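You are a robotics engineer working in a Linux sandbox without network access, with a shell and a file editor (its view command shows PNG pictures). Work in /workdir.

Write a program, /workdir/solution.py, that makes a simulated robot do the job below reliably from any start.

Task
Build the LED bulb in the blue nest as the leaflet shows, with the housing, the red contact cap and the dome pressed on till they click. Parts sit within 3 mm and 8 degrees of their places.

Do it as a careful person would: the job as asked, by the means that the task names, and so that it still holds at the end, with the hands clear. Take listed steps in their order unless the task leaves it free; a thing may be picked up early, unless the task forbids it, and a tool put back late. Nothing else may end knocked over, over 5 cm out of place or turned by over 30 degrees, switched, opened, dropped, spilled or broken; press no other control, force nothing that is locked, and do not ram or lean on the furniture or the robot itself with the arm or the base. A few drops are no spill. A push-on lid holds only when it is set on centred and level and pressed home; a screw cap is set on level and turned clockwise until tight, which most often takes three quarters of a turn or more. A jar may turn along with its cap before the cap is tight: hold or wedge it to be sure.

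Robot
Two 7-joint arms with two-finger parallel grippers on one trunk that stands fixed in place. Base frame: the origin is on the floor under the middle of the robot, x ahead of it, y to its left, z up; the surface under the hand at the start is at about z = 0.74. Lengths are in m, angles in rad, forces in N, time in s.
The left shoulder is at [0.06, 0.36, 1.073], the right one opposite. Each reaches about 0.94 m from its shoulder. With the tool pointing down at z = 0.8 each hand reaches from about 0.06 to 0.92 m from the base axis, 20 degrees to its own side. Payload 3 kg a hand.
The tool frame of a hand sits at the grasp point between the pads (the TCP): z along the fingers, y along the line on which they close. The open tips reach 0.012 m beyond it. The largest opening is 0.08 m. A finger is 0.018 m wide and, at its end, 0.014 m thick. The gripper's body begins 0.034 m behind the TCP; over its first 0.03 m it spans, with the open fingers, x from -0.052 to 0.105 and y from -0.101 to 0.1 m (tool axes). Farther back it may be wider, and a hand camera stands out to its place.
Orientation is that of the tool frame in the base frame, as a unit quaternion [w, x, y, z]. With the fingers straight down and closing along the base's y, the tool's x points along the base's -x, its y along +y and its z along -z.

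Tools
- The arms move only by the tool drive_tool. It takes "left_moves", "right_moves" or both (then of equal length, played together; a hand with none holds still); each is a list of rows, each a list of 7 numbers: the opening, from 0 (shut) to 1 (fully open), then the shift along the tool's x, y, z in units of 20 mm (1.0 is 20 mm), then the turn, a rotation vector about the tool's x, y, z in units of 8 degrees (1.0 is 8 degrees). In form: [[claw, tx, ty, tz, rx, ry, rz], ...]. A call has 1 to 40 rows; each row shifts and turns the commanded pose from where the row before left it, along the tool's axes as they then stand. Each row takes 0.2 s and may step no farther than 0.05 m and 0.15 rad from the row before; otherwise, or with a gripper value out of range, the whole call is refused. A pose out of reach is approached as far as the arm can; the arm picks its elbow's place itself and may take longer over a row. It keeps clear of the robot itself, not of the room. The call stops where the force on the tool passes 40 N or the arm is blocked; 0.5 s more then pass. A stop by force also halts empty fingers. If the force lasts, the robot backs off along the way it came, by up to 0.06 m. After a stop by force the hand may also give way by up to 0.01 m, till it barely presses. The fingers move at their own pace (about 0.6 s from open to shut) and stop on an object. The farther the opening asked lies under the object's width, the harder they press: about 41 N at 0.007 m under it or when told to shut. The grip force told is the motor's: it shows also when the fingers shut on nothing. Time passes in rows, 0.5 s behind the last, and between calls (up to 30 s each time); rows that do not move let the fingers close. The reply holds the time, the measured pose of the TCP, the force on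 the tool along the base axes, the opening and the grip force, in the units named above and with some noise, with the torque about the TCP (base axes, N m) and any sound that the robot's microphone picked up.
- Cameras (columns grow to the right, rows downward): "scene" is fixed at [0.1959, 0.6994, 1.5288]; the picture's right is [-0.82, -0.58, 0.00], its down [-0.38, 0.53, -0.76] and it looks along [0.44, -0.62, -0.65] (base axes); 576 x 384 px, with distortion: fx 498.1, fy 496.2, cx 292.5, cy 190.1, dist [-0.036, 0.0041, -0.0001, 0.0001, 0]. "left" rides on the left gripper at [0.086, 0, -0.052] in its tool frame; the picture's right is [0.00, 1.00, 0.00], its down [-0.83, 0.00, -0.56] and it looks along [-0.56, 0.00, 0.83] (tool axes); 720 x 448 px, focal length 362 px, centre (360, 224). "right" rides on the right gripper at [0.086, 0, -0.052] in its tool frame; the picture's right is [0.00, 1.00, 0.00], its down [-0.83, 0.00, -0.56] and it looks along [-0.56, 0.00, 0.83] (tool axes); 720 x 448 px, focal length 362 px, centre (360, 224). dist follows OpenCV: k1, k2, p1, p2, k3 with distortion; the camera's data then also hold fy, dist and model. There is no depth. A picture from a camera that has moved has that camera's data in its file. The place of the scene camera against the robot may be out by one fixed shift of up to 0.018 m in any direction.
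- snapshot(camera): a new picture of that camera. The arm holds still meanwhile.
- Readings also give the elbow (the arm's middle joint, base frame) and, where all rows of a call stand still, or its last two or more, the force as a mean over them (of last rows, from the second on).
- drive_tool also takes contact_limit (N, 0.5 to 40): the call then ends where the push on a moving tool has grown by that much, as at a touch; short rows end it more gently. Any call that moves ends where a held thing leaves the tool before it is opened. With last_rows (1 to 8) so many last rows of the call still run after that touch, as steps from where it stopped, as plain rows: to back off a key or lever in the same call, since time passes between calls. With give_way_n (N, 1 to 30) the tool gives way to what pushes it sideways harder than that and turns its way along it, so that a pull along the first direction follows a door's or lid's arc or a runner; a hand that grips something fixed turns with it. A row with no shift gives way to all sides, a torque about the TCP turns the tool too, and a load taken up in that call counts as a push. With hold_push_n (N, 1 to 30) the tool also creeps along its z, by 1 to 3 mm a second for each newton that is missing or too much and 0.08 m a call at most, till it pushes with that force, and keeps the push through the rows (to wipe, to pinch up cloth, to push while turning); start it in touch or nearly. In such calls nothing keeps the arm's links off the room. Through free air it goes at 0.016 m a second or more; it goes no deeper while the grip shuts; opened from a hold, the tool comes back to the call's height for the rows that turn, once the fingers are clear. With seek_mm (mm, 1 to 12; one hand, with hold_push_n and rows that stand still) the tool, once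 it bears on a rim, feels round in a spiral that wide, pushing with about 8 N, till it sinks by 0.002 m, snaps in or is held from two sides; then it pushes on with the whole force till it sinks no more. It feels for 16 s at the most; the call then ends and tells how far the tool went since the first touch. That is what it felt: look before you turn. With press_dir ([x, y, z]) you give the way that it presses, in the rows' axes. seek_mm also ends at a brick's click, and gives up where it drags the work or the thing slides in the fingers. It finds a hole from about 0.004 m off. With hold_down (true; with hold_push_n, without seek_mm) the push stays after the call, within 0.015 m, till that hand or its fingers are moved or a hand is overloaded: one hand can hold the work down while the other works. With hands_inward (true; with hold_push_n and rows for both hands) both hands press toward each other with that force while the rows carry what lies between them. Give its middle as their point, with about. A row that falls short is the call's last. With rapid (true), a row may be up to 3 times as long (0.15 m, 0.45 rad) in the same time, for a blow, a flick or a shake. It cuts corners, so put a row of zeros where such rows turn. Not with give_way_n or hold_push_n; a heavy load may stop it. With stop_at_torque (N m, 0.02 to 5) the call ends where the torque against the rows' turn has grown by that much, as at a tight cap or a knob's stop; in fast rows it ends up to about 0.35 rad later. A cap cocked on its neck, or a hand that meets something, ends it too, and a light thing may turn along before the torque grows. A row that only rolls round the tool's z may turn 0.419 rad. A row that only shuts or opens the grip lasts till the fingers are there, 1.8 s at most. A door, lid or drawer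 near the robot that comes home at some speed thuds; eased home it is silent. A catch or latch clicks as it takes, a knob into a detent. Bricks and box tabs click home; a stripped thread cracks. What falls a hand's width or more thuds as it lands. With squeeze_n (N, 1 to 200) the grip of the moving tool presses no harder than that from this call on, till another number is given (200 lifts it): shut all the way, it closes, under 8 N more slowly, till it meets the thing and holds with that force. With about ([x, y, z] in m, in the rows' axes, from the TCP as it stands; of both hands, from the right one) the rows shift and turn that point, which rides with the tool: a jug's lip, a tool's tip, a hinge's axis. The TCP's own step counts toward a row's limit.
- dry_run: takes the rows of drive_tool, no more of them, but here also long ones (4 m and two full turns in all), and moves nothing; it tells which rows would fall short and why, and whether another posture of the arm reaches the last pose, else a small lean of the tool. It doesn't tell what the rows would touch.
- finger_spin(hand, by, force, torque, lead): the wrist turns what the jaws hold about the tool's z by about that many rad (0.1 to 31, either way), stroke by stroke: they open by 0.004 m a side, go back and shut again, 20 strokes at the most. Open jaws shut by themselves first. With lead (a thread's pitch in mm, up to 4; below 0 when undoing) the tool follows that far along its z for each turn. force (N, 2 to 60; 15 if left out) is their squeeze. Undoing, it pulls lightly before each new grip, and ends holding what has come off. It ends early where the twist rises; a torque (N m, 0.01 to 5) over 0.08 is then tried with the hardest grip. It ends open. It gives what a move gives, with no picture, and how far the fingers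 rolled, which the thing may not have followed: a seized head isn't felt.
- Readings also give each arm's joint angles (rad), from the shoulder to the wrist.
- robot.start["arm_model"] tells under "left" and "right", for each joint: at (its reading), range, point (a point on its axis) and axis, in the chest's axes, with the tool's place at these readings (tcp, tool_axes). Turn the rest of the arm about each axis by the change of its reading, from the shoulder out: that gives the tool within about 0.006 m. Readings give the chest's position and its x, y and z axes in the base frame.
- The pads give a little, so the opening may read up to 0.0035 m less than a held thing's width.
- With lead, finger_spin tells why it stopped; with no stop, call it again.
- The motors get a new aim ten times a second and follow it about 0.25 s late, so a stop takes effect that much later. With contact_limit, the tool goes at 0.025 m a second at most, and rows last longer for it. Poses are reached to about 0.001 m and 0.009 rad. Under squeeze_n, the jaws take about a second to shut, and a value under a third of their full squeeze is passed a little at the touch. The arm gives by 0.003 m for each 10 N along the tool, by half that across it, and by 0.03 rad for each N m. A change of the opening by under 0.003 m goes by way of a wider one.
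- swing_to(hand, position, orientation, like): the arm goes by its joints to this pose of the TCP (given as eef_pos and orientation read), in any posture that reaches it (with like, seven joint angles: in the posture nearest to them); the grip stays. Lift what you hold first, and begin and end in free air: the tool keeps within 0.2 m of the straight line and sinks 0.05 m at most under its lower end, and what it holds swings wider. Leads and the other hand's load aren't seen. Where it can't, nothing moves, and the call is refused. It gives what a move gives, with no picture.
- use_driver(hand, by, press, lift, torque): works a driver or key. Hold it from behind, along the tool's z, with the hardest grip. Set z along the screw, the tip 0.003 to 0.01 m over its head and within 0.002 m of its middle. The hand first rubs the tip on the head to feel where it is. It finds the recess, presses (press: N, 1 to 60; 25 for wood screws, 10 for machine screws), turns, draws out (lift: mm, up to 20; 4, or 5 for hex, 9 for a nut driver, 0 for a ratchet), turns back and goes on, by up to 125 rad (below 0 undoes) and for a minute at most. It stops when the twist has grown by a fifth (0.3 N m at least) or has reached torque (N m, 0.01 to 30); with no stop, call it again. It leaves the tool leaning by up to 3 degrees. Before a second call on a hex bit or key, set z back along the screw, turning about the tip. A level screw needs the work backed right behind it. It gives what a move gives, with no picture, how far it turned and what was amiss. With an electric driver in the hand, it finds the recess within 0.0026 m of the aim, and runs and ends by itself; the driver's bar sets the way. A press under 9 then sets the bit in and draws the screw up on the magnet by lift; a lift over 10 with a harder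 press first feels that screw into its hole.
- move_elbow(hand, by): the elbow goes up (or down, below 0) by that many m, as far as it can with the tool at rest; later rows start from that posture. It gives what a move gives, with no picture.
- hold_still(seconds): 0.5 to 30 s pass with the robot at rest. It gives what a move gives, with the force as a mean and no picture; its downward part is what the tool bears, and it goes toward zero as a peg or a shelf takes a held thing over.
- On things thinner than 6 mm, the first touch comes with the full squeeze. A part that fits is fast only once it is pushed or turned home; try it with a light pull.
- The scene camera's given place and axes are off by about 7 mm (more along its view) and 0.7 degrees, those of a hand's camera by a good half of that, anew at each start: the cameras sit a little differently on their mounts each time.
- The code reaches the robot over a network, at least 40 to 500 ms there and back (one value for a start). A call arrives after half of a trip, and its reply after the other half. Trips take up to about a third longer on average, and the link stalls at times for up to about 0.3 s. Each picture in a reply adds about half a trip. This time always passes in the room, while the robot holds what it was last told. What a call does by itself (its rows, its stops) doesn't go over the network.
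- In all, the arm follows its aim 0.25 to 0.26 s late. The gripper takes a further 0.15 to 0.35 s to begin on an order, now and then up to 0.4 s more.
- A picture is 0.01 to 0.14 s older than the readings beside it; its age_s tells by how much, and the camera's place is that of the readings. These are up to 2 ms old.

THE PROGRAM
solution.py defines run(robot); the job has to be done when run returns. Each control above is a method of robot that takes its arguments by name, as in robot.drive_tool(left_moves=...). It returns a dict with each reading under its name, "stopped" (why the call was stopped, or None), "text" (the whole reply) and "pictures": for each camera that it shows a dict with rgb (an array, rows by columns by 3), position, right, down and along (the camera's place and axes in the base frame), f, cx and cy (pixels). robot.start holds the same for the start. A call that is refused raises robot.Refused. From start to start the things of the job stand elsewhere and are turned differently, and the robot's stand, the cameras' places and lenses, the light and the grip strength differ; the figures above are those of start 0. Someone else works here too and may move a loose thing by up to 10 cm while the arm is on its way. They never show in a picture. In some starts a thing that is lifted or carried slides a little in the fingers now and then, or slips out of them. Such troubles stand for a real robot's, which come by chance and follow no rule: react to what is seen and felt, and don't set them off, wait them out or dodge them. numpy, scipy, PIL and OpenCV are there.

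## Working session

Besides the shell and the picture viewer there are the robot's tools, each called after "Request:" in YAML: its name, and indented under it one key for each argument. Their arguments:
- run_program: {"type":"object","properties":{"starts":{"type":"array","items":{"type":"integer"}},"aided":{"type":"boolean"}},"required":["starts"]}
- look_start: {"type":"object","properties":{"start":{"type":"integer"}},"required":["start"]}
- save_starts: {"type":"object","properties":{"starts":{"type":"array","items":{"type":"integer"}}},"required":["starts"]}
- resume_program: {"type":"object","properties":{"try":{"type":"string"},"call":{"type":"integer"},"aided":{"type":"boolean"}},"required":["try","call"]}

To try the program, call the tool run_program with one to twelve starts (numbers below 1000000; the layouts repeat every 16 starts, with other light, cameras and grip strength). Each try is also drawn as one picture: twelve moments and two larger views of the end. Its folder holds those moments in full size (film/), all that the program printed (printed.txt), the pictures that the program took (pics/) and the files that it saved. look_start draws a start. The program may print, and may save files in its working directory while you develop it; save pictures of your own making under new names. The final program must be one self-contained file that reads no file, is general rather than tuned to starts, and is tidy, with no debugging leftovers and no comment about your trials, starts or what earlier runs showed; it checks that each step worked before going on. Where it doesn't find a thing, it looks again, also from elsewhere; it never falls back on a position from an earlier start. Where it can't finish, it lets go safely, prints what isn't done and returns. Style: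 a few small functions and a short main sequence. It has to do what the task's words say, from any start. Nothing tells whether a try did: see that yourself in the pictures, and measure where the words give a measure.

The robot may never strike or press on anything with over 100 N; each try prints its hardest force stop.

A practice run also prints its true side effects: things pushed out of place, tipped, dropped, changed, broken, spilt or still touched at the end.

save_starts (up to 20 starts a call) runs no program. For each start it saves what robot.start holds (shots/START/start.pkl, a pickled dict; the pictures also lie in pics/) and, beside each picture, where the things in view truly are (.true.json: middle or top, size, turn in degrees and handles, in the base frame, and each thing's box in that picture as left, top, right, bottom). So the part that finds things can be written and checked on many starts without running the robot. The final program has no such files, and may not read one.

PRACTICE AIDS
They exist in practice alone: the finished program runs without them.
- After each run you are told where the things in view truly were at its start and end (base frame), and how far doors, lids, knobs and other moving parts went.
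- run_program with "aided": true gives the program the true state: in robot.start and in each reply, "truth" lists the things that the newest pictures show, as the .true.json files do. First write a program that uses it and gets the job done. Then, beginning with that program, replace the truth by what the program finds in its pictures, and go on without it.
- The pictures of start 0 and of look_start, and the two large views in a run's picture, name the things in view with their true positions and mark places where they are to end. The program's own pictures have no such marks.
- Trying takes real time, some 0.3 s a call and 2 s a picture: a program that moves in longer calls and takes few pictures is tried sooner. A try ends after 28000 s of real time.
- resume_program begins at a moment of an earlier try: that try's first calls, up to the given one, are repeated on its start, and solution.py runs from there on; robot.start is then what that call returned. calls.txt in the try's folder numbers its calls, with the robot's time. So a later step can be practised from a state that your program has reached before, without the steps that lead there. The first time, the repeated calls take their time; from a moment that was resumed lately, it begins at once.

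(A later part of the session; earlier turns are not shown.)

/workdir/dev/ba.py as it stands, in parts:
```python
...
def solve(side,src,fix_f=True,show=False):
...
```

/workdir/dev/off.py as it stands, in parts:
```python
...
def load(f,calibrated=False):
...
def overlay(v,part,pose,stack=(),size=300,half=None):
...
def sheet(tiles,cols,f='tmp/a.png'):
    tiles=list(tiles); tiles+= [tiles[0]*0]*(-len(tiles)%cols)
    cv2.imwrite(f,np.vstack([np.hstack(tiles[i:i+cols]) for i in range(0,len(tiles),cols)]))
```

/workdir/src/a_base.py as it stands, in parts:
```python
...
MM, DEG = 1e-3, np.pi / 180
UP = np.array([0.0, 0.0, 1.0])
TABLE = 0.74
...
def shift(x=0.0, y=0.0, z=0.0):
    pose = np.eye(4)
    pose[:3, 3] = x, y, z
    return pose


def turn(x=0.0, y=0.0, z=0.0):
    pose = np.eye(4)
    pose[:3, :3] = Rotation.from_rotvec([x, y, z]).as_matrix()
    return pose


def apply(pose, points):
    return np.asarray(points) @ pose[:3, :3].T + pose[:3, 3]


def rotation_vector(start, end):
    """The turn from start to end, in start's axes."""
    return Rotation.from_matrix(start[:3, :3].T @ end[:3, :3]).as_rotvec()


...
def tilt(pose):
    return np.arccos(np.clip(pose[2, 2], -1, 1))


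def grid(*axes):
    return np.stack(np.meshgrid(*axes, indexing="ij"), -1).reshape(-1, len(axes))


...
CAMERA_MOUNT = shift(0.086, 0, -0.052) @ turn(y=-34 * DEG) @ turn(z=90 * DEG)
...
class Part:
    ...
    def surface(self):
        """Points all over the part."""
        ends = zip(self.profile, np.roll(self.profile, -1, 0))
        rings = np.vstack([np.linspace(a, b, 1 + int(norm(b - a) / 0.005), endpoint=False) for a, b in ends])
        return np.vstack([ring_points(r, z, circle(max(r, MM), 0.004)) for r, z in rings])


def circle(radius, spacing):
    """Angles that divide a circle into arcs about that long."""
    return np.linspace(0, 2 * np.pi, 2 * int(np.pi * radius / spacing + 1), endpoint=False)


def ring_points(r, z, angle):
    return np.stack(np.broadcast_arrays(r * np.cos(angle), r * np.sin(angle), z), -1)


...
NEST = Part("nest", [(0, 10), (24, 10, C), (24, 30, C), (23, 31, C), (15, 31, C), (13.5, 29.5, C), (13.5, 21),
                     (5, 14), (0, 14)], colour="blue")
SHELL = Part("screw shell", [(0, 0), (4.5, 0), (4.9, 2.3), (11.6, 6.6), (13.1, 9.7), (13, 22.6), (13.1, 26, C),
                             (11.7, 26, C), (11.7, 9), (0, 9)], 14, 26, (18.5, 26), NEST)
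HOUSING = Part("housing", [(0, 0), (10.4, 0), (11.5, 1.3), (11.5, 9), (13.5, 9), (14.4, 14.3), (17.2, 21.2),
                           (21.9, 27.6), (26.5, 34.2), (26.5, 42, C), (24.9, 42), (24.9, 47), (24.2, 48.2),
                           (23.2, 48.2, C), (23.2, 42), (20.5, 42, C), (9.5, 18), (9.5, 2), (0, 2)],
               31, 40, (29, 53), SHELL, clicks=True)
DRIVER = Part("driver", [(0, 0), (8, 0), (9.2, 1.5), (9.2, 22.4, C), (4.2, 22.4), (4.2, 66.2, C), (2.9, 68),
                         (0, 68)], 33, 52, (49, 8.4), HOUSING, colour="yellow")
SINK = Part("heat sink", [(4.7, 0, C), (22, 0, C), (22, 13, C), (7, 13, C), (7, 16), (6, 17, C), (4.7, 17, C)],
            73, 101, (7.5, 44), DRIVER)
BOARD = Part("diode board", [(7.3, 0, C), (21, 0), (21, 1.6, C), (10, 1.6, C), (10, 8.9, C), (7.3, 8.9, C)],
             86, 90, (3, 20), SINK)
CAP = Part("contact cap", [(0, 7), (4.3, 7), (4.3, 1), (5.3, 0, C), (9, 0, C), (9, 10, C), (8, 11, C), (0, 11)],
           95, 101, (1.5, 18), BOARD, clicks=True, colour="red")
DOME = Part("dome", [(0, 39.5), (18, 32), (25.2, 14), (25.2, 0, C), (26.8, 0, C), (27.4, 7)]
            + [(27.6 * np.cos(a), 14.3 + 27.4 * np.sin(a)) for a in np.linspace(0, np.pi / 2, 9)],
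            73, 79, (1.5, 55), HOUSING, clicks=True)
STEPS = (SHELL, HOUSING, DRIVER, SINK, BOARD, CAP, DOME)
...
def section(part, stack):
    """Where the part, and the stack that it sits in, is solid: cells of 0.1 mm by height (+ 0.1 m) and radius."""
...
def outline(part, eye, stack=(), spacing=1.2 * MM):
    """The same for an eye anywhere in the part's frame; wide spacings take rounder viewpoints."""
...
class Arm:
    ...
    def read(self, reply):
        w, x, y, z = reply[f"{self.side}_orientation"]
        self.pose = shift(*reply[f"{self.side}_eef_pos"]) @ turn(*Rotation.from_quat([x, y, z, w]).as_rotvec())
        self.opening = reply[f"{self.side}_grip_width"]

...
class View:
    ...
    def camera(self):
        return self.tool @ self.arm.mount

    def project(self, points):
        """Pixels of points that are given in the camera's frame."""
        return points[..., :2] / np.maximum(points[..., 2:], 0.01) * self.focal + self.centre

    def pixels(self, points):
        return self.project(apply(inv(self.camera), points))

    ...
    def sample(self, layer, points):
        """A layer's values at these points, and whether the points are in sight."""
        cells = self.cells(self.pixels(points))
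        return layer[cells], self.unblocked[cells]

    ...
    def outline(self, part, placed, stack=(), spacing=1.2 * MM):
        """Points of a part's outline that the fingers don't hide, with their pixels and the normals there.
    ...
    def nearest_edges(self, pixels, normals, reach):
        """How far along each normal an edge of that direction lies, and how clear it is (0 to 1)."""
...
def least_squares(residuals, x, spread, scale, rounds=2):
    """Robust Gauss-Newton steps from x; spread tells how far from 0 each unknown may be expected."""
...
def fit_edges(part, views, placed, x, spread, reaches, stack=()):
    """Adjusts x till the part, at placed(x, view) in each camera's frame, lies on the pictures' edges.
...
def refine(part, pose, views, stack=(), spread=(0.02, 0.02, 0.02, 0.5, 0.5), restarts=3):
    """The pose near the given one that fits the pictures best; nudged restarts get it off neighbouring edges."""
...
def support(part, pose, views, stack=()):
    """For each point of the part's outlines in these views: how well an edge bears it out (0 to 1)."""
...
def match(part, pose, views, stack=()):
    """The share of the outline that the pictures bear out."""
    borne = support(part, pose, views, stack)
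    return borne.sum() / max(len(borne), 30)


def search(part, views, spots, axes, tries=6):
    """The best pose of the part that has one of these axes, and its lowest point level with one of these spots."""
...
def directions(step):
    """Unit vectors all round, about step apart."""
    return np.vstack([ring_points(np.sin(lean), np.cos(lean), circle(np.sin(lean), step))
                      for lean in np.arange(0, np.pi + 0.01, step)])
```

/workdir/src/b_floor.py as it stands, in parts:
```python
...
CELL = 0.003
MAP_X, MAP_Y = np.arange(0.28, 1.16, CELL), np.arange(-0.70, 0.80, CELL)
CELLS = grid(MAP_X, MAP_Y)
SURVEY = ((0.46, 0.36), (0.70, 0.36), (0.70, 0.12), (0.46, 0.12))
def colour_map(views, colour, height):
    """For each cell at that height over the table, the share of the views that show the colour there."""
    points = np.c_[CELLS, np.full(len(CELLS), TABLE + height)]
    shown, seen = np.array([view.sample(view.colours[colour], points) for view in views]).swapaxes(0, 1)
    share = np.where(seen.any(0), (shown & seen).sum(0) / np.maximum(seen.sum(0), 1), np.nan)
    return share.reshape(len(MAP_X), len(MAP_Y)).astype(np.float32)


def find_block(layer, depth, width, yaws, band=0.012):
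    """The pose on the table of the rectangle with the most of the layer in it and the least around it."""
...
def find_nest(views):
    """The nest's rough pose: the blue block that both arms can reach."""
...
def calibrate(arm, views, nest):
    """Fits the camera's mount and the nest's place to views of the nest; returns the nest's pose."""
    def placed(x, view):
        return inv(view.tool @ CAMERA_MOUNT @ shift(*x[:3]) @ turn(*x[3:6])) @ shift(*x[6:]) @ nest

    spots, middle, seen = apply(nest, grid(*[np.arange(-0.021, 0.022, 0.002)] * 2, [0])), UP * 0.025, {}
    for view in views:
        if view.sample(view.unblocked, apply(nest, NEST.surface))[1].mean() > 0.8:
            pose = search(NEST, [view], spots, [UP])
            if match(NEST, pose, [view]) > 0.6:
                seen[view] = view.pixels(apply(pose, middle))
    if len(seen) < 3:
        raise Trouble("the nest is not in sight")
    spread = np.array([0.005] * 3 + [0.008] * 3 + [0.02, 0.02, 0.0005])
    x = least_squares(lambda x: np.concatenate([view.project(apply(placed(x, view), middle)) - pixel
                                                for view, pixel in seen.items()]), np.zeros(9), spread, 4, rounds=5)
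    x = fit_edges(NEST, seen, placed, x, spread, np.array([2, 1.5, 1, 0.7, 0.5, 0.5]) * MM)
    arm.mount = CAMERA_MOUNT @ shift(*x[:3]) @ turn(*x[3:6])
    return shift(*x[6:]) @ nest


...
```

```bash
cd /workdir; cat > dev/t3.py <<'E'
from off import *
M=pickle.load(open('tmp/mounts.pkl','rb'))
for f in ('runs/010_start1/views.pkl','runs/011_start14/views.pkl','runs/011_start9/views.pkl','runs/011_start17/views.pkl','runs/012_start21/views.pkl'):
 arms,V=load(f)
 for side,A in arms.items():
    A.mount,nest=M[f,side]; W=[v for v in V if v.tag in('nest','survey') and v.arm is A]
    spots=apply(nest, grid(*[np.arange(-0.008, 0.0081, 0.002)] * 2, [0])); seen={}
    for w in W:
        if w.sample(w.unblocked, apply(nest, NEST.surface))[1].mean() > 0.25:
            p=search(NEST,[w],spots,[UP]); 
            if match(NEST,p,[w])>.6: seen[w]=p
    print(f[5:16],side,[(w.pixels(apply(nest,UP*.025)).astype(int).tolist(),(w.pixels(apply(p,UP*.025))-w.pixels(apply(nest,UP*.025))).round(1).tolist()) for w,p in seen.items()])
    for free in (0,1):
        def placed(x, view):
            view.focal=361.9*(1+x[9])
            return inv(view.tool @ CAMERA_MOUNT @ shift(*x[:3]) @ turn(*x[3:6])) @ shift(*x[6:9]) @ nest
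        sp=np.array([0.005] * 3 + [0.008] * 3 + [0.02, 0.02, 0.0005,.02 if free else 1e-7])
        for w in W: w.focal=361.9
        pts=NEST.surface[::30]; px={w:w.pixels(apply(p,pts)) for w,p in seen.items()}
        x=least_squares(lambda x:np.concatenate([(w.project(apply(placed(x,w),pts))-px[w]).ravel() for w in seen]),np.zeros(10),sp,4,5)
        x=fit_edges(NEST,seen,placed,x,sp,np.array([1.5, 1, 0.7, 0.5, 0.5]) * MM)
        m0=A.mount; A.mount=CAMERA_MOUNT @ shift(*x[:3]) @ turn(*x[3:6]); n=shift(*x[6:9]) @ nest
        print('   ',n[:3,3]*1000,x[:3]*1000,x[3:6]/DEG,round(x[9],4),np.array([match(NEST,n,[w]) for w in seen])); A.mount=m0
E
python dev/t3.py
```

```text
010_start1/ left [([70, 9], [-2.5, -0.1]), ([232, 268], [0.1, 0.0]), ([356, 232], [0.1, 0.0]), ([357, 228], [-0.6, 0.2]), ([348, 225], [0.1, -0.1])]
    [590.11  -0.05 741.1 ] [  3.54   0.58 -11.74] [0.29 0.54 0.08] -0.0 [0.83 0.89 0.84 0.88 0.93]
    [590.1   -0.05 741.1 ] [  3.36   0.57 -11.  ] [0.29 0.6  0.07] -0.0039 [0.84 0.89 0.84 0.89 0.93]
010_start1/ right [([712, 264], [-0.2, 2.6]), ([636, 4], [5.5, -0.1]), ([479, 267], [0.0, -0.1]), ([362, 219], [-0.0, -0.1]), ([365, 229], [-0.0, 0.1]), ([366, 234], [0.0, -0.1])]
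    [590.15  -0.33 741.02] [  0.16  -2.61 -11.06] [-0.65 -0.06 -0.1 ] -0.0 [0.81 0.77 0.82 0.85 0.83 0.78]
    [590.15  -0.33 741.03] [  0.18  -2.6  -11.04] [-0.65 -0.07 -0.1 ] -0.0002 [0.82 0.76 0.82 0.85 0.82 0.78]
011_start14 left [([129, 265], [-0.2, -0.0]), ([350, 229], [0.0, 0.1]), ([355, 229], [0.0, 0.0]), ([356, 226], [0.0, -0.0])]
    [ 589.85 -100.    740.21] [4.57 1.27 2.61] [ 0.08 -0.06 -0.39] -0.0 [0.82 0.76 0.89 0.92]
    [ 589.83 -100.    740.19] [4.27 1.29 3.51] [ 0.1   0.05 -0.38] -0.0055 [0.82 0.77 0.9  0.92]
011_start14 right [([618, 264], [-0.1, 0.0]), ([666, 0], [4.4, -0.7]), ([525, 4], [2.9, -1.8]), ([379, 266], [0.5, 0.3]), ([366, 223], [0.1, 0.0]), ([366, 229], [-0.3, -0.3]), ([363, 233], [0.1, 0.1])]
    [ 589.76 -100.3   739.34] [-0.8  -0.1  -6.71] [-0.18 -0.13  0.11] 0.0 [0.85 0.85 0.83 0.42 0.94 0.92 0.82]
    [ 589.76 -100.3   739.33] [-0.92 -0.09 -7.21] [-0.18 -0.08  0.11] 0.0025 [0.84 0.84 0.83 0.41 0.93 0.93 0.82]
011_start9/ left [([185, 266], [-0.1, 0.0]), ([358, 222], [-0.2, -0.1]), ([361, 224], [0.6, -0.0]), ([359, 216], [-0.1, 0.0])]
    [589.95 -50.13 740.17] [ 1.04  3.41 -2.88] [-0.35  0.17 -0.13] 0.0 [0.89 0.87 0.92 0.95]
    [589.98 -50.12 740.24] [ 1.53  3.36 -4.48] [-0.38  0.01 -0.13] 0.0092 [0.89 0.87 0.93 0.95]
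011_start9/ right [([670, 266], [-0.0, -0.0]), ([601, -6], [3.3, -0.7]), ([431, 267], [0.0, 0.1]), ([360, 222], [0.0, 0.0]), ([357, 227], [-0.0, -0.1]), ([354, 230], [-0.1, 0.1])]
    [589.88 -49.67 739.27] [2.05 0.39 0.88] [-0.19  0.02 -0.09] -0.0 [0.9  0.56 0.88 0.96 0.96 0.87]
    [589.88 -49.67 739.27] [2.11 0.4  1.14] [-0.18 -0.   -0.09] -0.0014 [0.9  0.57 0.87 0.96 0.96 0.87]
011_start17 left [([78, -1], [-3.7, -1.8]), ([240, 264], [-0.0, 0.1]), ([350, 222], [-0.0, 0.1]), ([357, 228], [0.0, 0.0]), ([362, 232], [-0.0, -0.0])]
    [590.03   0.16 740.52] [-0.7   2.08 -4.03] [-0.37  0.15  0.27] 0.0 [0.76 0.82 0.83 0.93 0.92]
    [590.06   0.13 740.52] [-0.15  2.12 -6.26] [-0.36 -0.04  0.27] 0.0121 [0.8  0.83 0.84 0.93 0.92]
011_start17 right [([487, 266], [0.0, 0.0]), ([361, 226], [0.0, 0.0]), ([354, 229], [-0.1, -0.1]), ([345, 224], [-0.0, 0.1])]
    [589.87  -0.06 739.5 ] [1.09 1.27 6.2 ] [-0.49 -0.43  0.21] 0.0 [0.83 0.92 0.91 0.78]
    [589.88  -0.06 739.52] [1.03 1.27 5.93] [-0.5  -0.41  0.21] 0.0016 [0.83 0.92 0.91 0.78]
012_start21 left [([106, 317], [-0.2, -0.1]), ([59, 68], [-0.3, -0.1]), ([196, 71], [-0.2, -0.4]), ([338, 315], [0.4, 0.4]), ([361, 233], [-0.0, -0.1]), ([358, 232], [0.1, 0.2]), ([353, 230], [-0.0, -0.1])]
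    [640.02 100.21 741.08] [ 2.87 -1.54 -4.79] [ 0.28 -0.25 -0.04] 0.0 [0.87 0.85 0.83 0.81 0.83 0.92 0.93]
    [640.03 100.21 741.04] [ 3.1  -1.57 -5.99] [ 0.27 -0.33 -0.03] 0.0057 [0.86 0.86 0.85 0.84 0.82 0.92 0.94]
012_start21 right [([575, 314], [-1.5, -0.1]), ([355, 219], [-0.0, 0.0]), ([361, 226], [0.1, -0.0]), ([367, 228], [-0.0, 0.0])]
    [640.1   99.79 739.52] [-0.27 -0.15  3.89] [-0.12  0.09  0.13] -0.0 [0.83 0.9  0.91 0.81]
    [640.09  99.79 739.44] [ 0.21 -0.05  5.34] [-0.06 -0.07  0.13] -0.0086 [0.83 0.91 0.9  0.82]
```

```bash
cd /workdir; sed -i 's/apply(nest, NEST.surface))\[1\].mean() > 0.8/apply(nest, NEST.surface))[1].mean() > 0.4/' src/b_floor.py
cat >> src/b_floor.py <<'E'


def disc(radius):
    return cv2.getStructuringElement(cv2.MORPH_ELLIPSE, (2 * round(radius / CELL) + 1,) * 2)


def covered_cells(views):
    """The cells of the mat that something stands on, and those of them that belong to something bulky."""
    mat = colour_map(views, "mat", 0)
    bare = cv2.morphologyEx((mat > 0.5).astype(np.uint8), cv2.MORPH_OPEN, disc(0.012))
    table = cv2.fillConvexPoly(np.zeros_like(bare), cv2.convexHull(cv2.findNonZero(bare)), 1)
    table = np.maximum.accumulate(cv2.erode(table, disc(0.009)), axis=0)
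    covered = (table & ~(mat > 0.4)).astype(np.uint8)
    return covered, cv2.dilate(cv2.morphologyEx(covered, cv2.MORPH_OPEN, disc(0.055)), disc(0.003))


def bulky_points(views, bulky):
    """Points on top of the bulky things: cards lean back from their front edge, the blue crate has upright walls."""
    behind = np.zeros(bulky.shape)
    for row in range(1, len(behind)):
        behind[row] = (behind[row - 1] + CELL) * bulky[row]
    crate = cv2.dilate((colour_map(views, "blue", 0.04) > 0.5).astype(np.uint8), disc(0.02))
    heights = np.clip(0.015 + 1.9 * behind, 0.11 * crate, 0.28)
    keep = (bulky > 0) & (np.indices(bulky.shape) % 3 == 0).all(0)
    return np.c_[CELLS, TABLE + heights.ravel()][keep.ravel()]


def find_blocks(views, nest, bulky):
    """The height over the table, cell by cell, of the nest's plate and the two parts holders."""
    heights = np.zeros(bulky.shape)
    around_nest = norm(CELLS - nest[:2, 3], axis=1).reshape(bulky.shape)
    for depth, width, height in BLOCKS:
        layer = np.nan_to_num(1 - colour_map(views, "mat", height)) * (1 - bulky) * (heights == 0)
        if not heights.any():
            layer *= around_nest < np.hypot(depth, width) / 2 + 0.015
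        score, pose = find_block(layer.astype(np.float32), depth, width, np.arange(-90, 90, 3) * DEG)
        inside = (abs(apply(inv(pose), np.c_[CELLS, heights.ravel()])[:, :2]) < [depth / 2 + MM, width / 2 + MM]).all(1)
        heights[inside.reshape(bulky.shape) & (score > 0.4)] = height
        print(round(score,2),pose[:2,3]*1000,round(rotation_vector(np.eye(4),pose)[2]/DEG),end=' | ')
    return heights
E
sed -i 's/^CELLS = grid(MAP_X, MAP_Y)/&\nBLOCKS = ((0.070, 0.100, 0.010), (0.070, 0.270, 0.010), (0.064, 0.210, 0.019))/' src/b_floor.py
cat > dev/t2.py <<'E'
from off import *
M={}
for f in sorted(glob.glob('runs/01[0-2]*/views.pkl')):
 if any(k in f for k in ('011_start3/','011_start5/','011_start8/','011_start10/')): continue
 arms,V=load(f); nest=find_nest(V[:8])
 for side,A in arms.items():
    W=[v for v in V if v.tag in('nest','survey') and v.arm is A]; t=time.time()
    n=calibrate(A,W,nest); M[f,side]=A.mount,n
pickle.dump(M,open('tmp/mounts.pkl','wb'))
E
python dev/t2.py
cat > dev/t3.py <<'E'
from off import *
M=pickle.load(open('tmp/mounts.pkl','rb')); tiles=[]
for f in sorted({k[0] for k in M}):
 arms,V=load(f); T={t['name']:t for v in V for t in v.truth}
 for side,A in arms.items(): A.mount,nest=M[f,side]
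 S=V[:8]; t=time.time()
 cov,bulky=covered_cells(S); P=bulky_points(S,bulky); print(f[5:16],end=' '); H=find_blocks(S,nest,bulky)
 print([(np.array(T[k]['centre'][:2])*1000).astype(int).tolist()+[T[k]['yaw']+90] for k in ('pegged parts holder','drilled parts holder')],round(time.time()-t,1))
 im=np.zeros(cov.shape+(3,),np.uint8); im[cov>0]=200; im[bulky>0]=(90,90,90); im[H>0,0]=0; im[H>0.015,1]=120
 for p in P: im[round((p[0]-.28)/CELL),round((p[1]+.7)/CELL)]=(0,255-(p[2]-.74)*900,255)
 if 'leaflet' in T:
    l=T['leaflet']; c=np.array(l['centre'][:2]); a=np.radians(l['yaw']); u=np.array([np.cos(a),np.sin(a)]); w=np.array([-u[1],u[0]])
    q=np.array([c+i*u*l['size'][0]/2+j*w*l['size'][1]/2 for i,j in((1,1),(1,-1),(-1,-1),(-1,1))]); cv2.polylines(im,[((q-[.28,-.7])/CELL)[:,::-1].astype(np.int32)],True,(255,0,0))
 tiles.append(im[::-1,::-1].copy())
print(T.get('leaflet'))
sheet(tiles,4)
E
python dev/t3.py
```

```text
010_start1/ 0.79 [592.  -1.] 0 | 0.93 [ 490. -205.] -3 | 0.81 [589. 209.] 0 | [[490, -204, -3.0], [590, 210, 0.0]] 4.9
011_start0/ 0.86 [640. 149.] 0 | 0.81 [658. -91.] -6 | 0.86 [640. 359.] 0 | [[658, -93, -5.0], [640, 360, 0.0]] 5.4
011_start12 0.85 [739. -52.] 0 | 0.93 [ 811. -322.] 18 | 0.79 [739. 161.] 0 | [[811, -321, 18.0], [740, 160, 0.0]] 5.3
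011_start14 0.88 [ 589. -100.] 0 | 0.82 [ 511. -295.] 9 | 0.82 [589. 110.] 0 | [[510, -295, 8.0], [590, 110, 0.0]] 4.8
011_start15 0.86 [739.  50.] 0 | 0.82 [ 778. -229.] 18 | 0.82 [739. 260.] 0 | [[781, -231, 17.0], [740, 260, 0.0]] 4.5
011_start17 0.77 [589.  -1.] 0 | 0.94 [ 490. -205.] -3 | 0.83 [ 838. -670.] -90 | [[490, -204, -3.0], [590, 210, 0.0]] 4.6
011_start9/ 0.9 [589. -52.] 0 | 0.9 [ 616. -259.] 6 | 0.82 [589. 161.] 0 | [[618, -259, 7.0], [590, 160, 0.0]] 4.5
012_start19 0.73 [640.  53.] -3 | 0.84 [ 613. -244.] 9 | 0.84 [640. 260.] 0 | [[615, -244, 9.0], [640, 260, 0.0]] 4.6
012_start20 0.82 [739.  50.] 0 | 0.86 [ 745. -169.] 0 | 0.84 [739. 260.] 0 | [[745, -168, 0.0], [740, 260, 0.0]] 5.0
012_start21 0.78 [640.  98.] 0 | 0.9 [ 562. -136.] 12 | 0.85 [640. 311.] 0 | [[563, -136, 11.0], [640, 310, 0.0]] 5.2
012_start24 0.85 [640. -52.] 0 | 0.91 [ 637. -265.] 3 | 0.83 [640. 161.] 0 | [[638, -266, 2.0], [640, 160, 0.0]] 5.3
012_start26 0.76 [640. -49.] 0 | 0.92 [ 601. -316.] 15 | 0.7 [577. 125.] 21 | [[601, -317, 14.0], [577, 124, 21.0]] 5.5
012_start7/ 0.86 [691. -52.] 0 | 0.89 [ 619. -283.] 3 | 0.81 [688. 161.] 0 | [[619, -285, 2.0], [690, 160, 0.0]] 5.8
{'name': 'leaflet', 'centre': [0.966, -0.011, 0.873], 'size': [0.42, 0.193, 0.265], 'yaw': -81.0, 'tilt': 0, 'foot_top_z': [0.74, 1.005]}
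```

View /workdir/tmp/a.png

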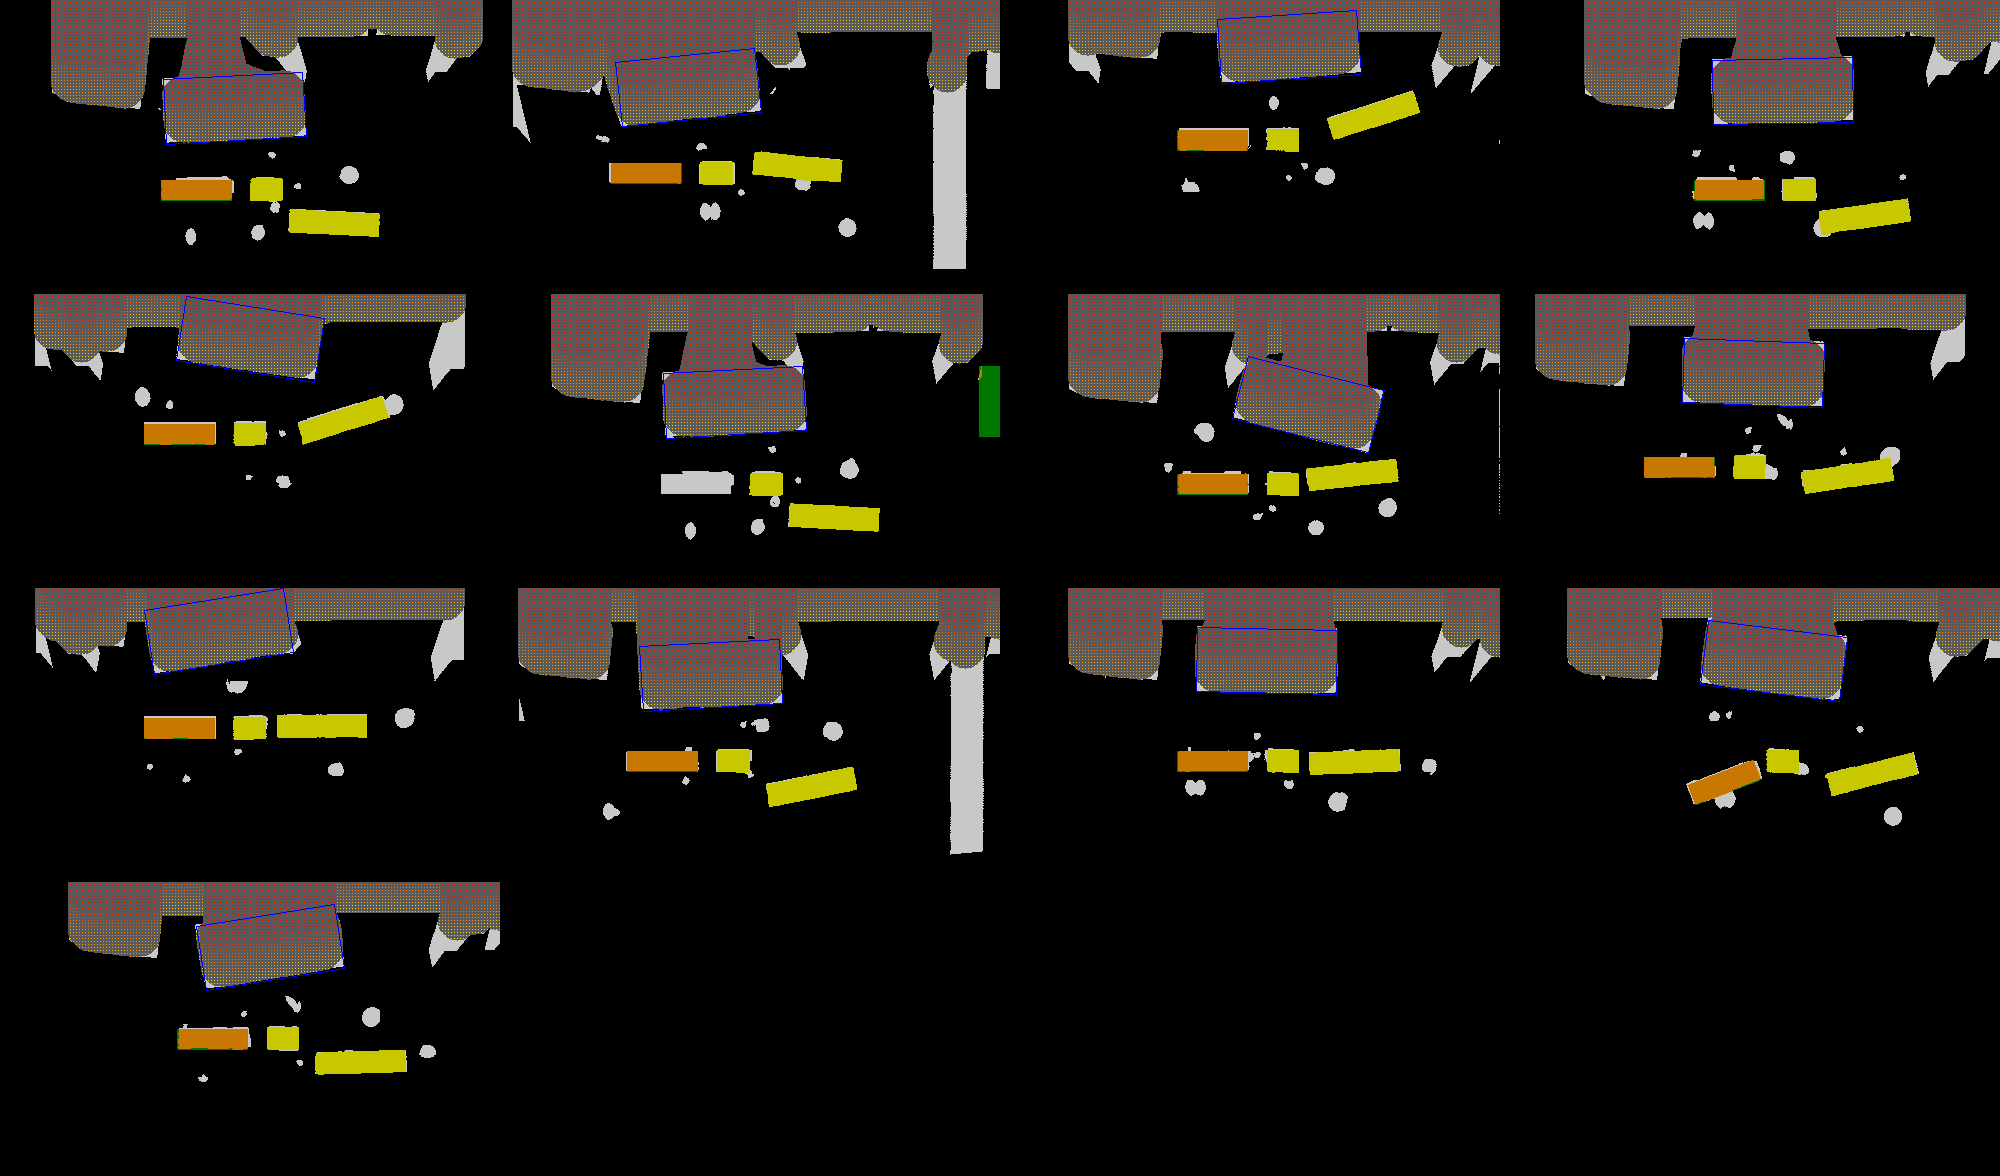

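```bash
cd /workdir; python - <<'E'
s=open('src/b_floor.py').read()
i=s.index("def disc(")
s=s[:i]+'''def grow(cells, by):
    return cv2.dilate(cells.astype(np.uint8), np.ones((2 * round(by / CELL) + 1,) * 2, np.uint8)) > 0


def covered_cells(views):
    """The cells of the mat that small or flat things cover, and those that bulky things cover."""
    mat = colour_map(views, "mat", 0) > 0.4
    _, patches, sizes, _ = cv2.connectedComponentsWithStats((~grow(~mat, 0.009)).astype(np.uint8))
    hull = cv2.convexHull(cv2.findNonZero(np.uint8(patches == 1 + sizes[1:, cv2.CC_STAT_AREA].argmax())))
    covered = np.maximum.accumulate(cv2.fillConvexPoly(np.zeros(mat.shape, np.uint8), hull, 1) > 0) & ~mat
    bulky = grow(~grow(~covered, 0.051), 0.054)
    return covered & ~bulky, bulky


def bulky_points(views, bulky):
    """Points on top of the bulky things: cards lean back from their front edge, the blue crate has upright walls."""
    behind = np.zeros(bulky.shape)
    for row in range(1, len(behind)):
        behind[row] = (behind[row - 1] + CELL) * bulky[row]
    heights = np.clip(0.015 + 1.9 * behind, 0.11 * grow(colour_map(views, "blue", 0.04) > 0.5, 0.02), 0.28)
    return np.c_[CELLS, TABLE + heights.ravel()][(bulky & (np.indices(bulky.shape) % 3 == 0).all(0)).ravel()]


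def block_heights(views, nest, covered):
    """The height over the table, cell by cell, of the nest's plate and the two parts holders."""
    heights = np.zeros(covered.shape)
    near_nest = norm(CELLS - nest[:2, 3], axis=1).reshape(covered.shape) < 0.075
    for (depth, width, height), where in zip(BLOCKS, (near_nest, True, True)):
        layer = np.nan_to_num(1 - colour_map(views, "mat", height)) * (grow(covered, 0.021) & (heights == 0) & where)
        score, pose = find_block(layer, depth, width, np.arange(-90, 90, 3) * DEG)
        offsets = abs((CELLS - pose[:2, 3]) @ pose[:2, :2]) - [depth / 2, width / 2]
        heights[(offsets < MM).all(1).reshape(covered.shape) & (score > 0.4)] = height
    return heights


def find_parts(parts, views, covered, heights, nest):
    """The poses of these parts: first those that stand upright, then those that lean or lie on the mat or a block."""
    levels = np.c_[CELLS, TABLE + heights.ravel()]
    free = grow(covered, CELL).ravel() & (norm(CELLS - nest[:2, 3], axis=1) < 1.0)
    low, found = heights.ravel() == 0, {}
    for axes, cells, lifts in (([UP], low, [0]), ([UP], ~low, [0, 0.005]),
                               (directions(15 * DEG), low, [0]), (directions(22.5 * DEG), ~low, [0])):
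        for part in parts:
            spots = (levels[cells & free, None] + np.outer(lifts, UP)).reshape(-1, 3)
            if part not in found and len(spots):
                t=time.time()
                pose = search(part, views, spots, axes)
                print('   ',part.name,len(axes),len(spots),round(match(part, pose, views),2),apply(pose,UP*part.height/2)*1000,round(tilt(pose)/DEG),round(time.time()-t,1)) if DEBUG else 0
                if match(part, pose, views) > 0.6:
                    found[part] = pose
                    free &= norm(CELLS - apply(pose, UP * part.height / 2)[:2], axis=1) > part.radius + 0.003
    return found
'''
open('src/b_floor.py','w').write(s)
s=open('dev/off.py').read()
s+='''DEBUG=True
NAMES={'screw shell':SHELL,'lamp housing':HOUSING,'driver':DRIVER,'heat sink':SINK,'diode board':BOARD,'contact cap':CAP,'opal dome':DOME}
'''
open('dev/off.py','w').write(s)
E
cat > dev/t3.py <<'E'
from off import *
M=pickle.load(open('tmp/mounts.pkl','rb')); tiles=[]
for f in sorted({k[0] for k in M})[:3]:
 arms,V=load(f); T={t['name']:t for v in V[:8] for t in v.truth}
 for side,A in arms.items(): A.mount,nest=M[f,side]
 S=V[:8]; t=time.time(); print(f)
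 cov,bulky=covered_cells(S); H=block_heights(S,nest,cov); F=find_parts(STEPS,S,cov,H,nest)
 for n,p in NAMES.items():
    print(n,(apply(F[p],UP*p.height/2)-T[n]['centre'])*1000 if p in F else None,round(tilt(F[p])/DEG) if p in F else None,T[n]['tilt'],end='; ')
 print(round(time.time()-t))
E
python dev/t3.py
```

```text
runs/010_start1/views.pkl
    screw shell 1 3090 0.38 [449.02 224.7  748.7 ] 5 4.2
    housing 1 3090 0.69 [451.76 226.64 764.8 ] 3 4.7
    driver 1 2892 0.7 [600.75 -97.13 774.69] 0 3.7
    heat sink 1 2846 0.82 [462.41  22.9  749.21] 1 3.1
    diode board 1 2634 0.01 [ 989.72 -537.66  743.03] 1 2.0
    contact cap 1 2634 0.78 [693.54 -18.7  747.18] 4 2.5
    dome 1 2585 0.91 [ 634.54 -249.36  761.64] 4 3.6
    screw shell 1 8850 0.43 [592.47   0.14 761.26] 17 2.6
    diode board 1 8850 0.86 [ 492.52 -174.95  759.6 ] 0 3.2
    screw shell 202 2262 0.81 [536.84 -31.08 753.35] 48 61.3
screw shell [-0.16 -0.08  1.35] 48 46; lamp housing [-0.24 -1.36  0.8 ] 3 0; driver [ 0.75 -0.13  0.69] 0 0; heat sink [ 0.41 -0.1   1.21] 1 0; diode board [ 0.52 -0.95  0.6 ] 0 0; contact cap [0.54 0.3  2.18] 4 0; opal dome [0.54 0.64 0.64] 4 0; 96
runs/011_start0/views.pkl
    screw shell 1 3705 0.81 [716.   197.18 753.6 ] 1 5.1
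    housing 1 3630 0.66 [518.94 163.59 763.29] 1 3.6
    driver 1 3353 0.68 [738.58 477.45 776.68] 0 2.1
    heat sink 1 3308 0.79 [ 608.51 -116.05  753.41] 15 3.9
    diode board 1 3156 0.0 [856.   758.   744.45] 0 1.5
    contact cap 1 3156 0.83 [582.15  74.95 746.26] 3 1.7
    dome 1 3106 0.99 [ 477.03 -243.84  760.42] 1 1.8
    diode board 1 8702 0.82 [660.89 -62.83 759.35] 1 4.6
screw shell [0.   0.18 0.6 ] 1 0; lamp housing [-0.06  0.59 -0.71] 1 0; driver [-0.42 -0.55  2.68] 0 0; heat sink [ 0.51 -0.05  0.41] 15 15; diode board [-0.11  0.17  0.35] 1 0; contact cap [ 0.15 -0.05  1.26] 3 0; opal dome [-0.97  0.16 -0.58] 1 0; 29
runs/011_start12/views.pkl
    screw shell 1 3681 0.85 [ 661.38 -115.8   753.37] 1 5.1
    housing 1 3615 0.69 [596.26 228.32 762.69] 4 4.6
    driver 1 3398 0.7 [626.3  -68.68 774.53] 0 4.5
    heat sink 1 3346 0.83 [846.59 -23.19 749.3 ] 0 3.6
    diode board 1 3197 0.12 [999.46 533.14 745.21] 8 1.9
    contact cap 1 3197 0.24 [997.64 518.81 747.94] 13 1.5
    dome 1 3197 0.87 [ 631.53 -179.09  760.99] 1 3.3
    diode board 1 8796 0.83 [ 802.82 -292.55  759.78] 1 4.5
    contact cap 1 8394 0.75 [744.89  -4.39 756.08] 3 3.7
screw shell [0.38 0.2  0.37] 1 0; lamp housing [-0.74 -1.68 -1.31] 4 0; driver [ 0.3  -0.68  0.53] 0 0; heat sink [-0.41 -0.19  1.3 ] 0 0; diode board [0.82 0.45 0.78] 1 0; contact cap [-0.11 -0.39  1.08] 3 0; opal dome [ 0.53 -0.09 -0.01] 1 0; 37
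```

```bash
cd /workdir; cat > dev/t3.py <<'E'
from off import *
M=pickle.load(open('tmp/mounts.pkl','rb')); tiles=[]
for f in sorted({k[0] for k in M}):
 arms,V=load(f); T={t['name']:t for v in V[:8] for t in v.truth}
 for side,A in arms.items(): A.mount,nest=M[f,side]
 p=HOUSING; pose=shift(*T['lamp housing']['centre'][:2],.74)
 W=[v for v in V if v.tag in('survey','lamp housing') and len(support(p,pose,[v]))>250]
 q=refine(p,pose,W,spread=(.002,.002,.0003,.005,.005)); print(f,match(p,q,W),len(W))
 if len(tiles)<18: tiles+=[overlay(v,p,q,size=320) for v in W[-2:]]
sheet(tiles[:18],6)
E
python dev/t3.py
```

```text
runs/010_start1/views.pkl 0.6841186952300831 2
runs/011_start0/views.pkl 0.6615752057452801 3
runs/011_start12/views.pkl 0.6614123518966257 6
runs/011_start14/views.pkl 0.5898044270829998 5
runs/011_start15/views.pkl 0.7332529667143002 2
runs/011_start17/views.pkl 0.6622561235040831 2
runs/011_start9/views.pkl 0.7061403738250963 4
runs/012_start19/views.pkl 0.6935269180978916 4
runs/012_start20/views.pkl 0.678538565261876 2
runs/012_start21/views.pkl 0.7076339968985412 1
runs/012_start24/views.pkl 0.7174662143038515 3
runs/012_start26/views.pkl 0.6635525884942313 3
runs/012_start7/views.pkl 0.6876323055680377 4
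```

View /workdir/tmp/a.png

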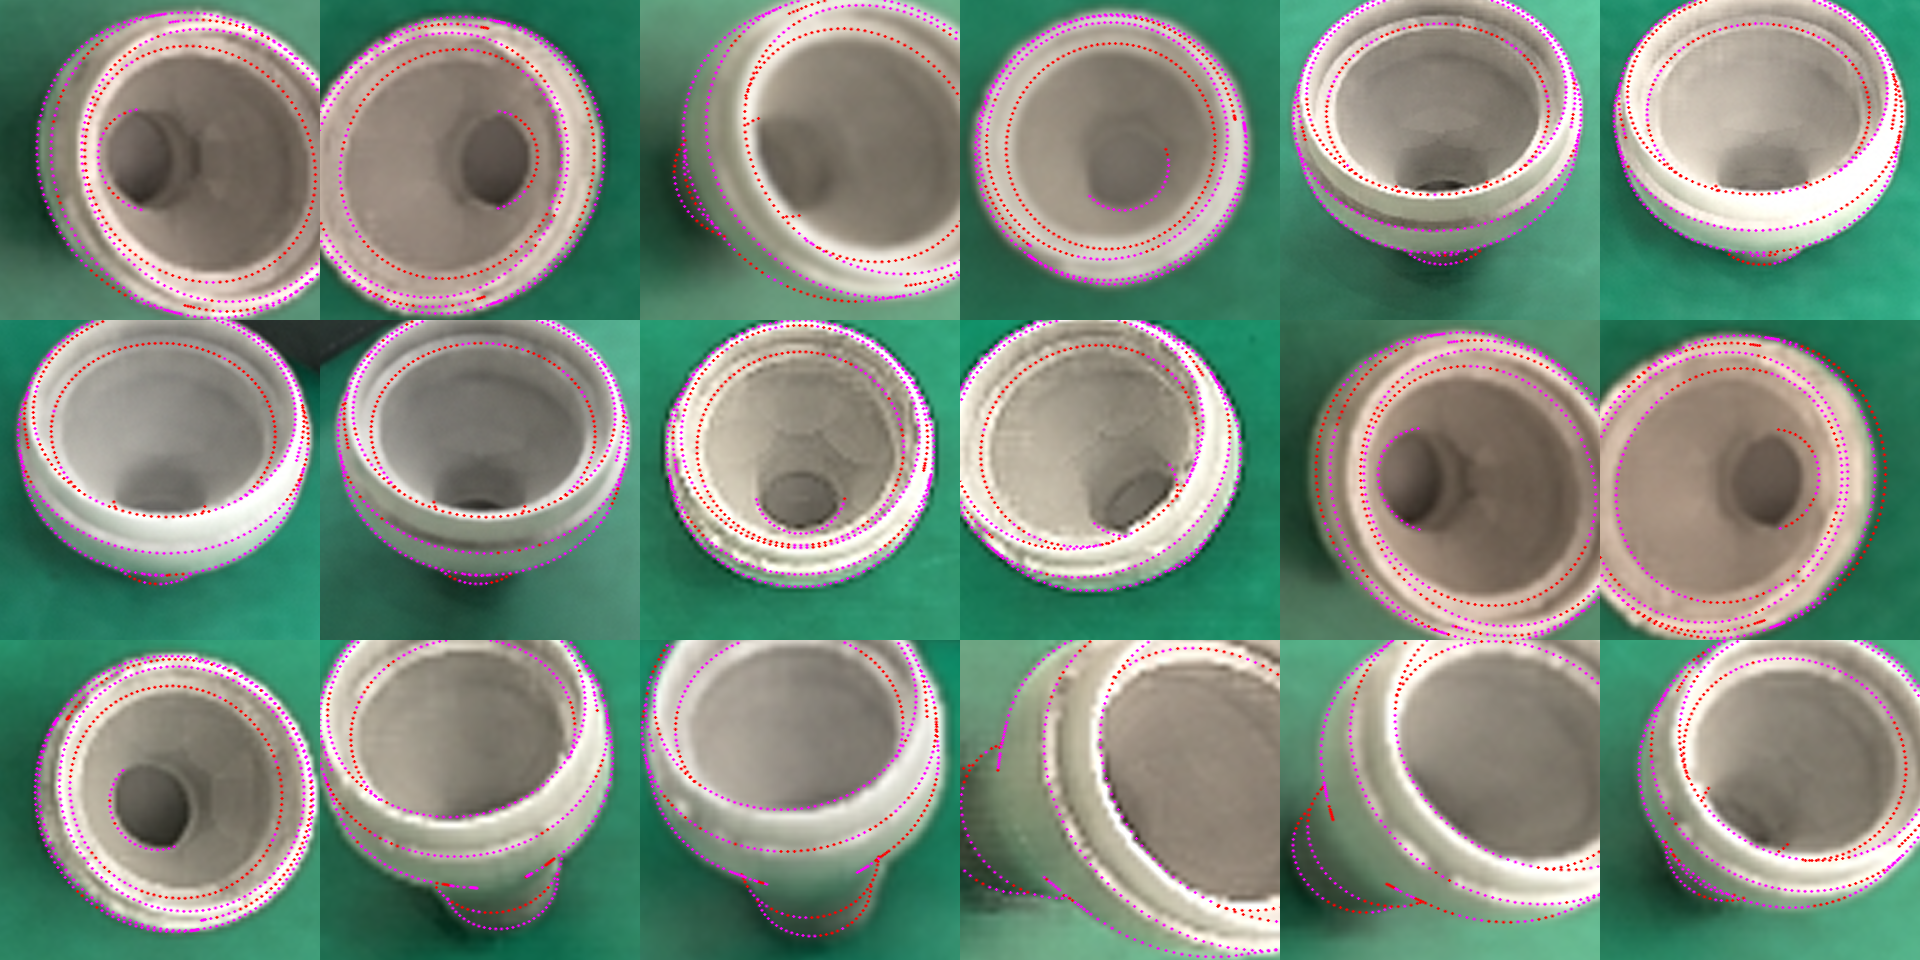

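```bash
cd /workdir; cat > dev/prof.py <<'E'
from off import *
M=pickle.load(open('tmp/mounts.pkl','rb')); data={p:[] for p in STEPS}
def add(V,T):
  for n,p in NAMES.items():
    if T[n]['tilt']: continue
    pose=shift(*T[n]['centre'][:2],T[n]['foot_top_z'][0])
    W=[v for v in V if norm(v.camera[:3,3]-pose[:3,3])<.27 and v.sample(v.unblocked,apply(pose,p.surface))[1].mean()>.9]
    if len(W)>=2:
        q=refine(p,pose,W,spread=(.001,.001,.0002,.003,.003))
        for v in W:
            if match(p,q,[v])>.55: data[p].append((v,q))
for f in sorted({k[0] for k in M}):
  arms,V=load(f); T={t['name']:t for v in V[:8] for t in v.truth}
  for side,A in arms.items(): A.mount,nest=M[f,side]
  add(V[8:],T)
for p in STEPS:
    print(p.name,len(data[p]),np.mean([match(p,q,[v]) for v,q in data[p]]))
    for (r,z),c in zip(p.profile,p.creases):
        obs=[]
        for v,q in data[p]:
            pts,px,n=v.outline(p,inv(v.camera)@q); k=(abs(np.hypot(pts[:,0],pts[:,1])-r)<1e-6)&(abs(pts[:,2]-z)<1e-6)
            if k.any(): obs.append((v,q,np.arctan2(pts[k,1],pts[k,0]),n[k]))
        if not obs: continue
        x=np.zeros(2)
        for reach in (2,1.5,1,.7):
            J=[];e=[];w=[]
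            for v,q,a,n in obs:
                P=lambda d:v.pixels(apply(q,ring_points(r+d[0],z+d[1],a))); px=P(x); s=v.focal/norm(v.camera[:3,3]-q[:3,3])*MM
                o,ww=v.nearest_edges(px,n,max(1.5,reach*s)); J.append(np.c_[((P(x+[MM,0])-px)*n).sum(1),((P(x+[0,MM])-px)*n).sum(1)]); e.append(o); w.append(ww/(1+(o/(reach*s/2))**2))
            J,e,w=np.vstack(J),np.concatenate(e),np.concatenate(w)
            x=x+np.linalg.solve(J.T*w@J+np.eye(2)*len(e)*.03,J.T@(w*e))*MM
        print('   ',np.array([r,z])*1000,'C' if c else ' ',x*1000,len(e),round(w.mean(),2))
E
python dev/prof.py
```

```text
screw shell 30 0.859386143520423
    [4.5 0. ]   [0.82 0.27] 42 0.31
    [11.6  6.6]   [0.61 0.87] 427 0.48
    [13.1  9.7]   [ 0.01 -0.13] 487 0.7
    [13.1 26. ] C [0.11 0.11] 2080 0.68
    [11.7 26. ] C [-0.11  0.05] 1843 0.67
housing 4 0.660956296387158
    [11.5  1.3]   [0.16 0.73] 60 0.46
    [13.5  9. ]   [0.11 0.38] 20 0.61
    [26.5 34.2]   [ 0.18 -0.13] 228 0.78
    [26.5 42. ] C [0.25 0.37] 324 0.73
    [24.9 47. ]   [ 0.46 -0.67] 128 0.56
    [24.2 48.2]   [ 0.23 -0.12] 180 0.82
    [23.2 48.2] C [0.04 1.21] 488 0.58
    [20.5 42. ] C [-0.22 -1.75] 332 0.43
    [ 9.5 18. ]   [ 1.72 -0.1 ] 16 0.01
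driver 28 0.7050541191990006
    [8. 0.]   [-0.56 -0.32] 68 0.59
    [9.2 1.5]   [-0.1   0.26] 565 0.7
    [ 9.2 22.4] C [0.08 0.29] 1172 0.43
    [ 4.2 66.2] C [0.04 0.05] 465 0.45
    [ 2.9 68. ]   [-0.06  0.19] 95 0.54
heat sink 8 0.8167944961601954
    [22.  0.] C [0.07 0.97] 436 0.58
    [22. 13.] C [ 0.22 -0.1 ] 886 0.82
    [ 7. 13.] C [-0.    0.08] 156 0.83
    [ 7. 16.]   [ 0.17 -0.62] 118 0.47
    [ 6. 17.] C [-0.41 -0.93] 256 0.46
    [ 4.7 17. ] C [-0.14 -0.07] 208 0.81
diode board 8 0.8544341655628068
    [7.3 0. ] C [-0.6   2.41] 108 0.52
    [21.  0.]   [0.13 1.11] 388 0.8
    [21.   1.6] C [ 0.2  -0.24] 880 0.83
    [10.   1.6] C [-0.02 -0.1 ] 216 0.85
    [10.   8.9] C [-0.08 -0.26] 432 0.61
    [7.3 8.9] C [-0.05 -0.07] 320 0.85
contact cap 37 0.8429164801978177
    [9. 0.] C [-0.09 -0.05] 900 0.71
    [ 9. 10.] C [ 0.08 -0.14] 1721 0.7
    [ 8. 11.] C [0.21 0.15] 1554 0.61
dome 3 0.9476397318789687
    [26.8  0. ] C [0.06 0.31] 171 0.78
    [27.4  7. ]   [-0.2  -0.01] 14 0.87
    [27.6 14.3]   [-0.09 -0.04] 24 0.85
    [27.07 19.65]   [-0.05 -0.22] 34 0.87
    [25.5  24.79]   [-0.17  0.19] 31 0.95
    [22.95 29.52]   [-0.24  0.28] 52 0.97
    [19.52 33.67]   [-0.33  0.33] 35 0.95
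    [15.33 37.08]   [-0.06  0.49] 23 0.89
```

```bash
cd /workdir; cat > dev/prof2.py <<'E'
from off import *
M=pickle.load(open('tmp/mounts.pkl','rb')); data=[]; p=HOUSING
for f in sorted({k[0] for k in M}):
  arms,V=load(f); T={t['name']:t for v in V[:8] for t in v.truth}
  for side,A in arms.items(): A.mount,nest=M[f,side]
  pose=shift(*T['lamp housing']['centre'][:2],.74)
  W=[v for v in V if v.sample(v.unblocked,apply(pose,p.surface))[1].mean()>.9 and norm(v.camera[:3,3]-pose[:3,3])<.45]
  q=refine(p,pose,W,spread=(.001,.001,.0002,.003,.003)); data+=[(v,q) for v in W]
print(len(data))
a=circle(.02,.002)
def score(r,z):
    s=[]
    for v,q in data:
        eye=apply(inv(q),v.camera[:3,3]); P=ring_points(r,z,a); sight=(eye-P)/norm(eye-P,axis=1)[:,None]
        rays=P[:,None]+sight[:,None]*np.arange(3*MM,.07,MM)[:,None]
        ok=~section(p,())[np.clip((rays[...,2]+.1)*1e4,0,2399).astype(int),np.clip(np.hypot(rays[...,0],rays[...,1])*1e4,0,299).astype(int)].any(1)
        if not ok.any(): continue
        px=v.pixels(apply(q,P[ok])); al=v.pixels(apply(q,ring_points(r,z,a[ok]+.01)))-px; n=al[:,::-1]*[-1,1]/norm(al,axis=1)[:,None]
        o,w=v.nearest_edges(px,n,1.5); s.append(w*np.exp(-(o/.6)**2))
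    return np.concatenate(s).mean() if s else 0
rs=np.arange(18,27.1,.5); print('     ',rs)
for z in np.arange(50,37.9,-1): print(z,(np.array([score(r*MM,z*MM) for r in rs])*100).astype(int))
E
python dev/prof2.py
```

```text
33
      [18.  18.5 19.  19.5 20.  20.5 21.  21.5 22.  22.5 23.  23.5 24.  24.5 25.  25.5 26.  26.5 27. ]
50.0 [19 19 21 22 23 23 23 23 29 35 28 24 28 30 24 18 17 15 13]
49.0 [19 20 23 23 22 23 23 22 28 36 36 30 33 37 29 22 18 15 13]
48.0 [19 20 23 25 25 23 22 23 28 40 43 27 34 37 34 29 20 15 14]
47.0 [22 22 24 27 26 25 22 24 31 35 37 38 33 27 31 36 28 19 16]
46.0 [24 26 28 27 25 25 25 24 26 32 39 37 31 25 26 33 35 28 21]
45.0 [26 31 31 26 22 24 25 28 27 30 36 39 33 25 23 24 34 38 30]
44.0 [28 40 37 22 19 20 24 29 30 28 33 36 35 33 28 22 28 41 38]
43.0 [30 46 44 24 12 14 23 33 35 27 27 33 30 29 29 21 23 42 47]
42.0 [25 45 54 29 14 12 16 25 34 43 33 26 24 32 23 15 24 49 47]
41.0 [23 36 38 34 26 17 16 19 26 33 39 37 29 28 21 22 31 40 43]
40.0 [22 27 29 26 26 25 17 17 25 30 35 41 34 22 19 26 25 32 39]
39.0 [21 24 25 22 23 27 26 22 11  1  0  0  7  3 15 27 21 29 38]
38.0 [20 23 22 20 21 28 35 24  6  0  0  0 35 21 21 21 15 30 38]
```

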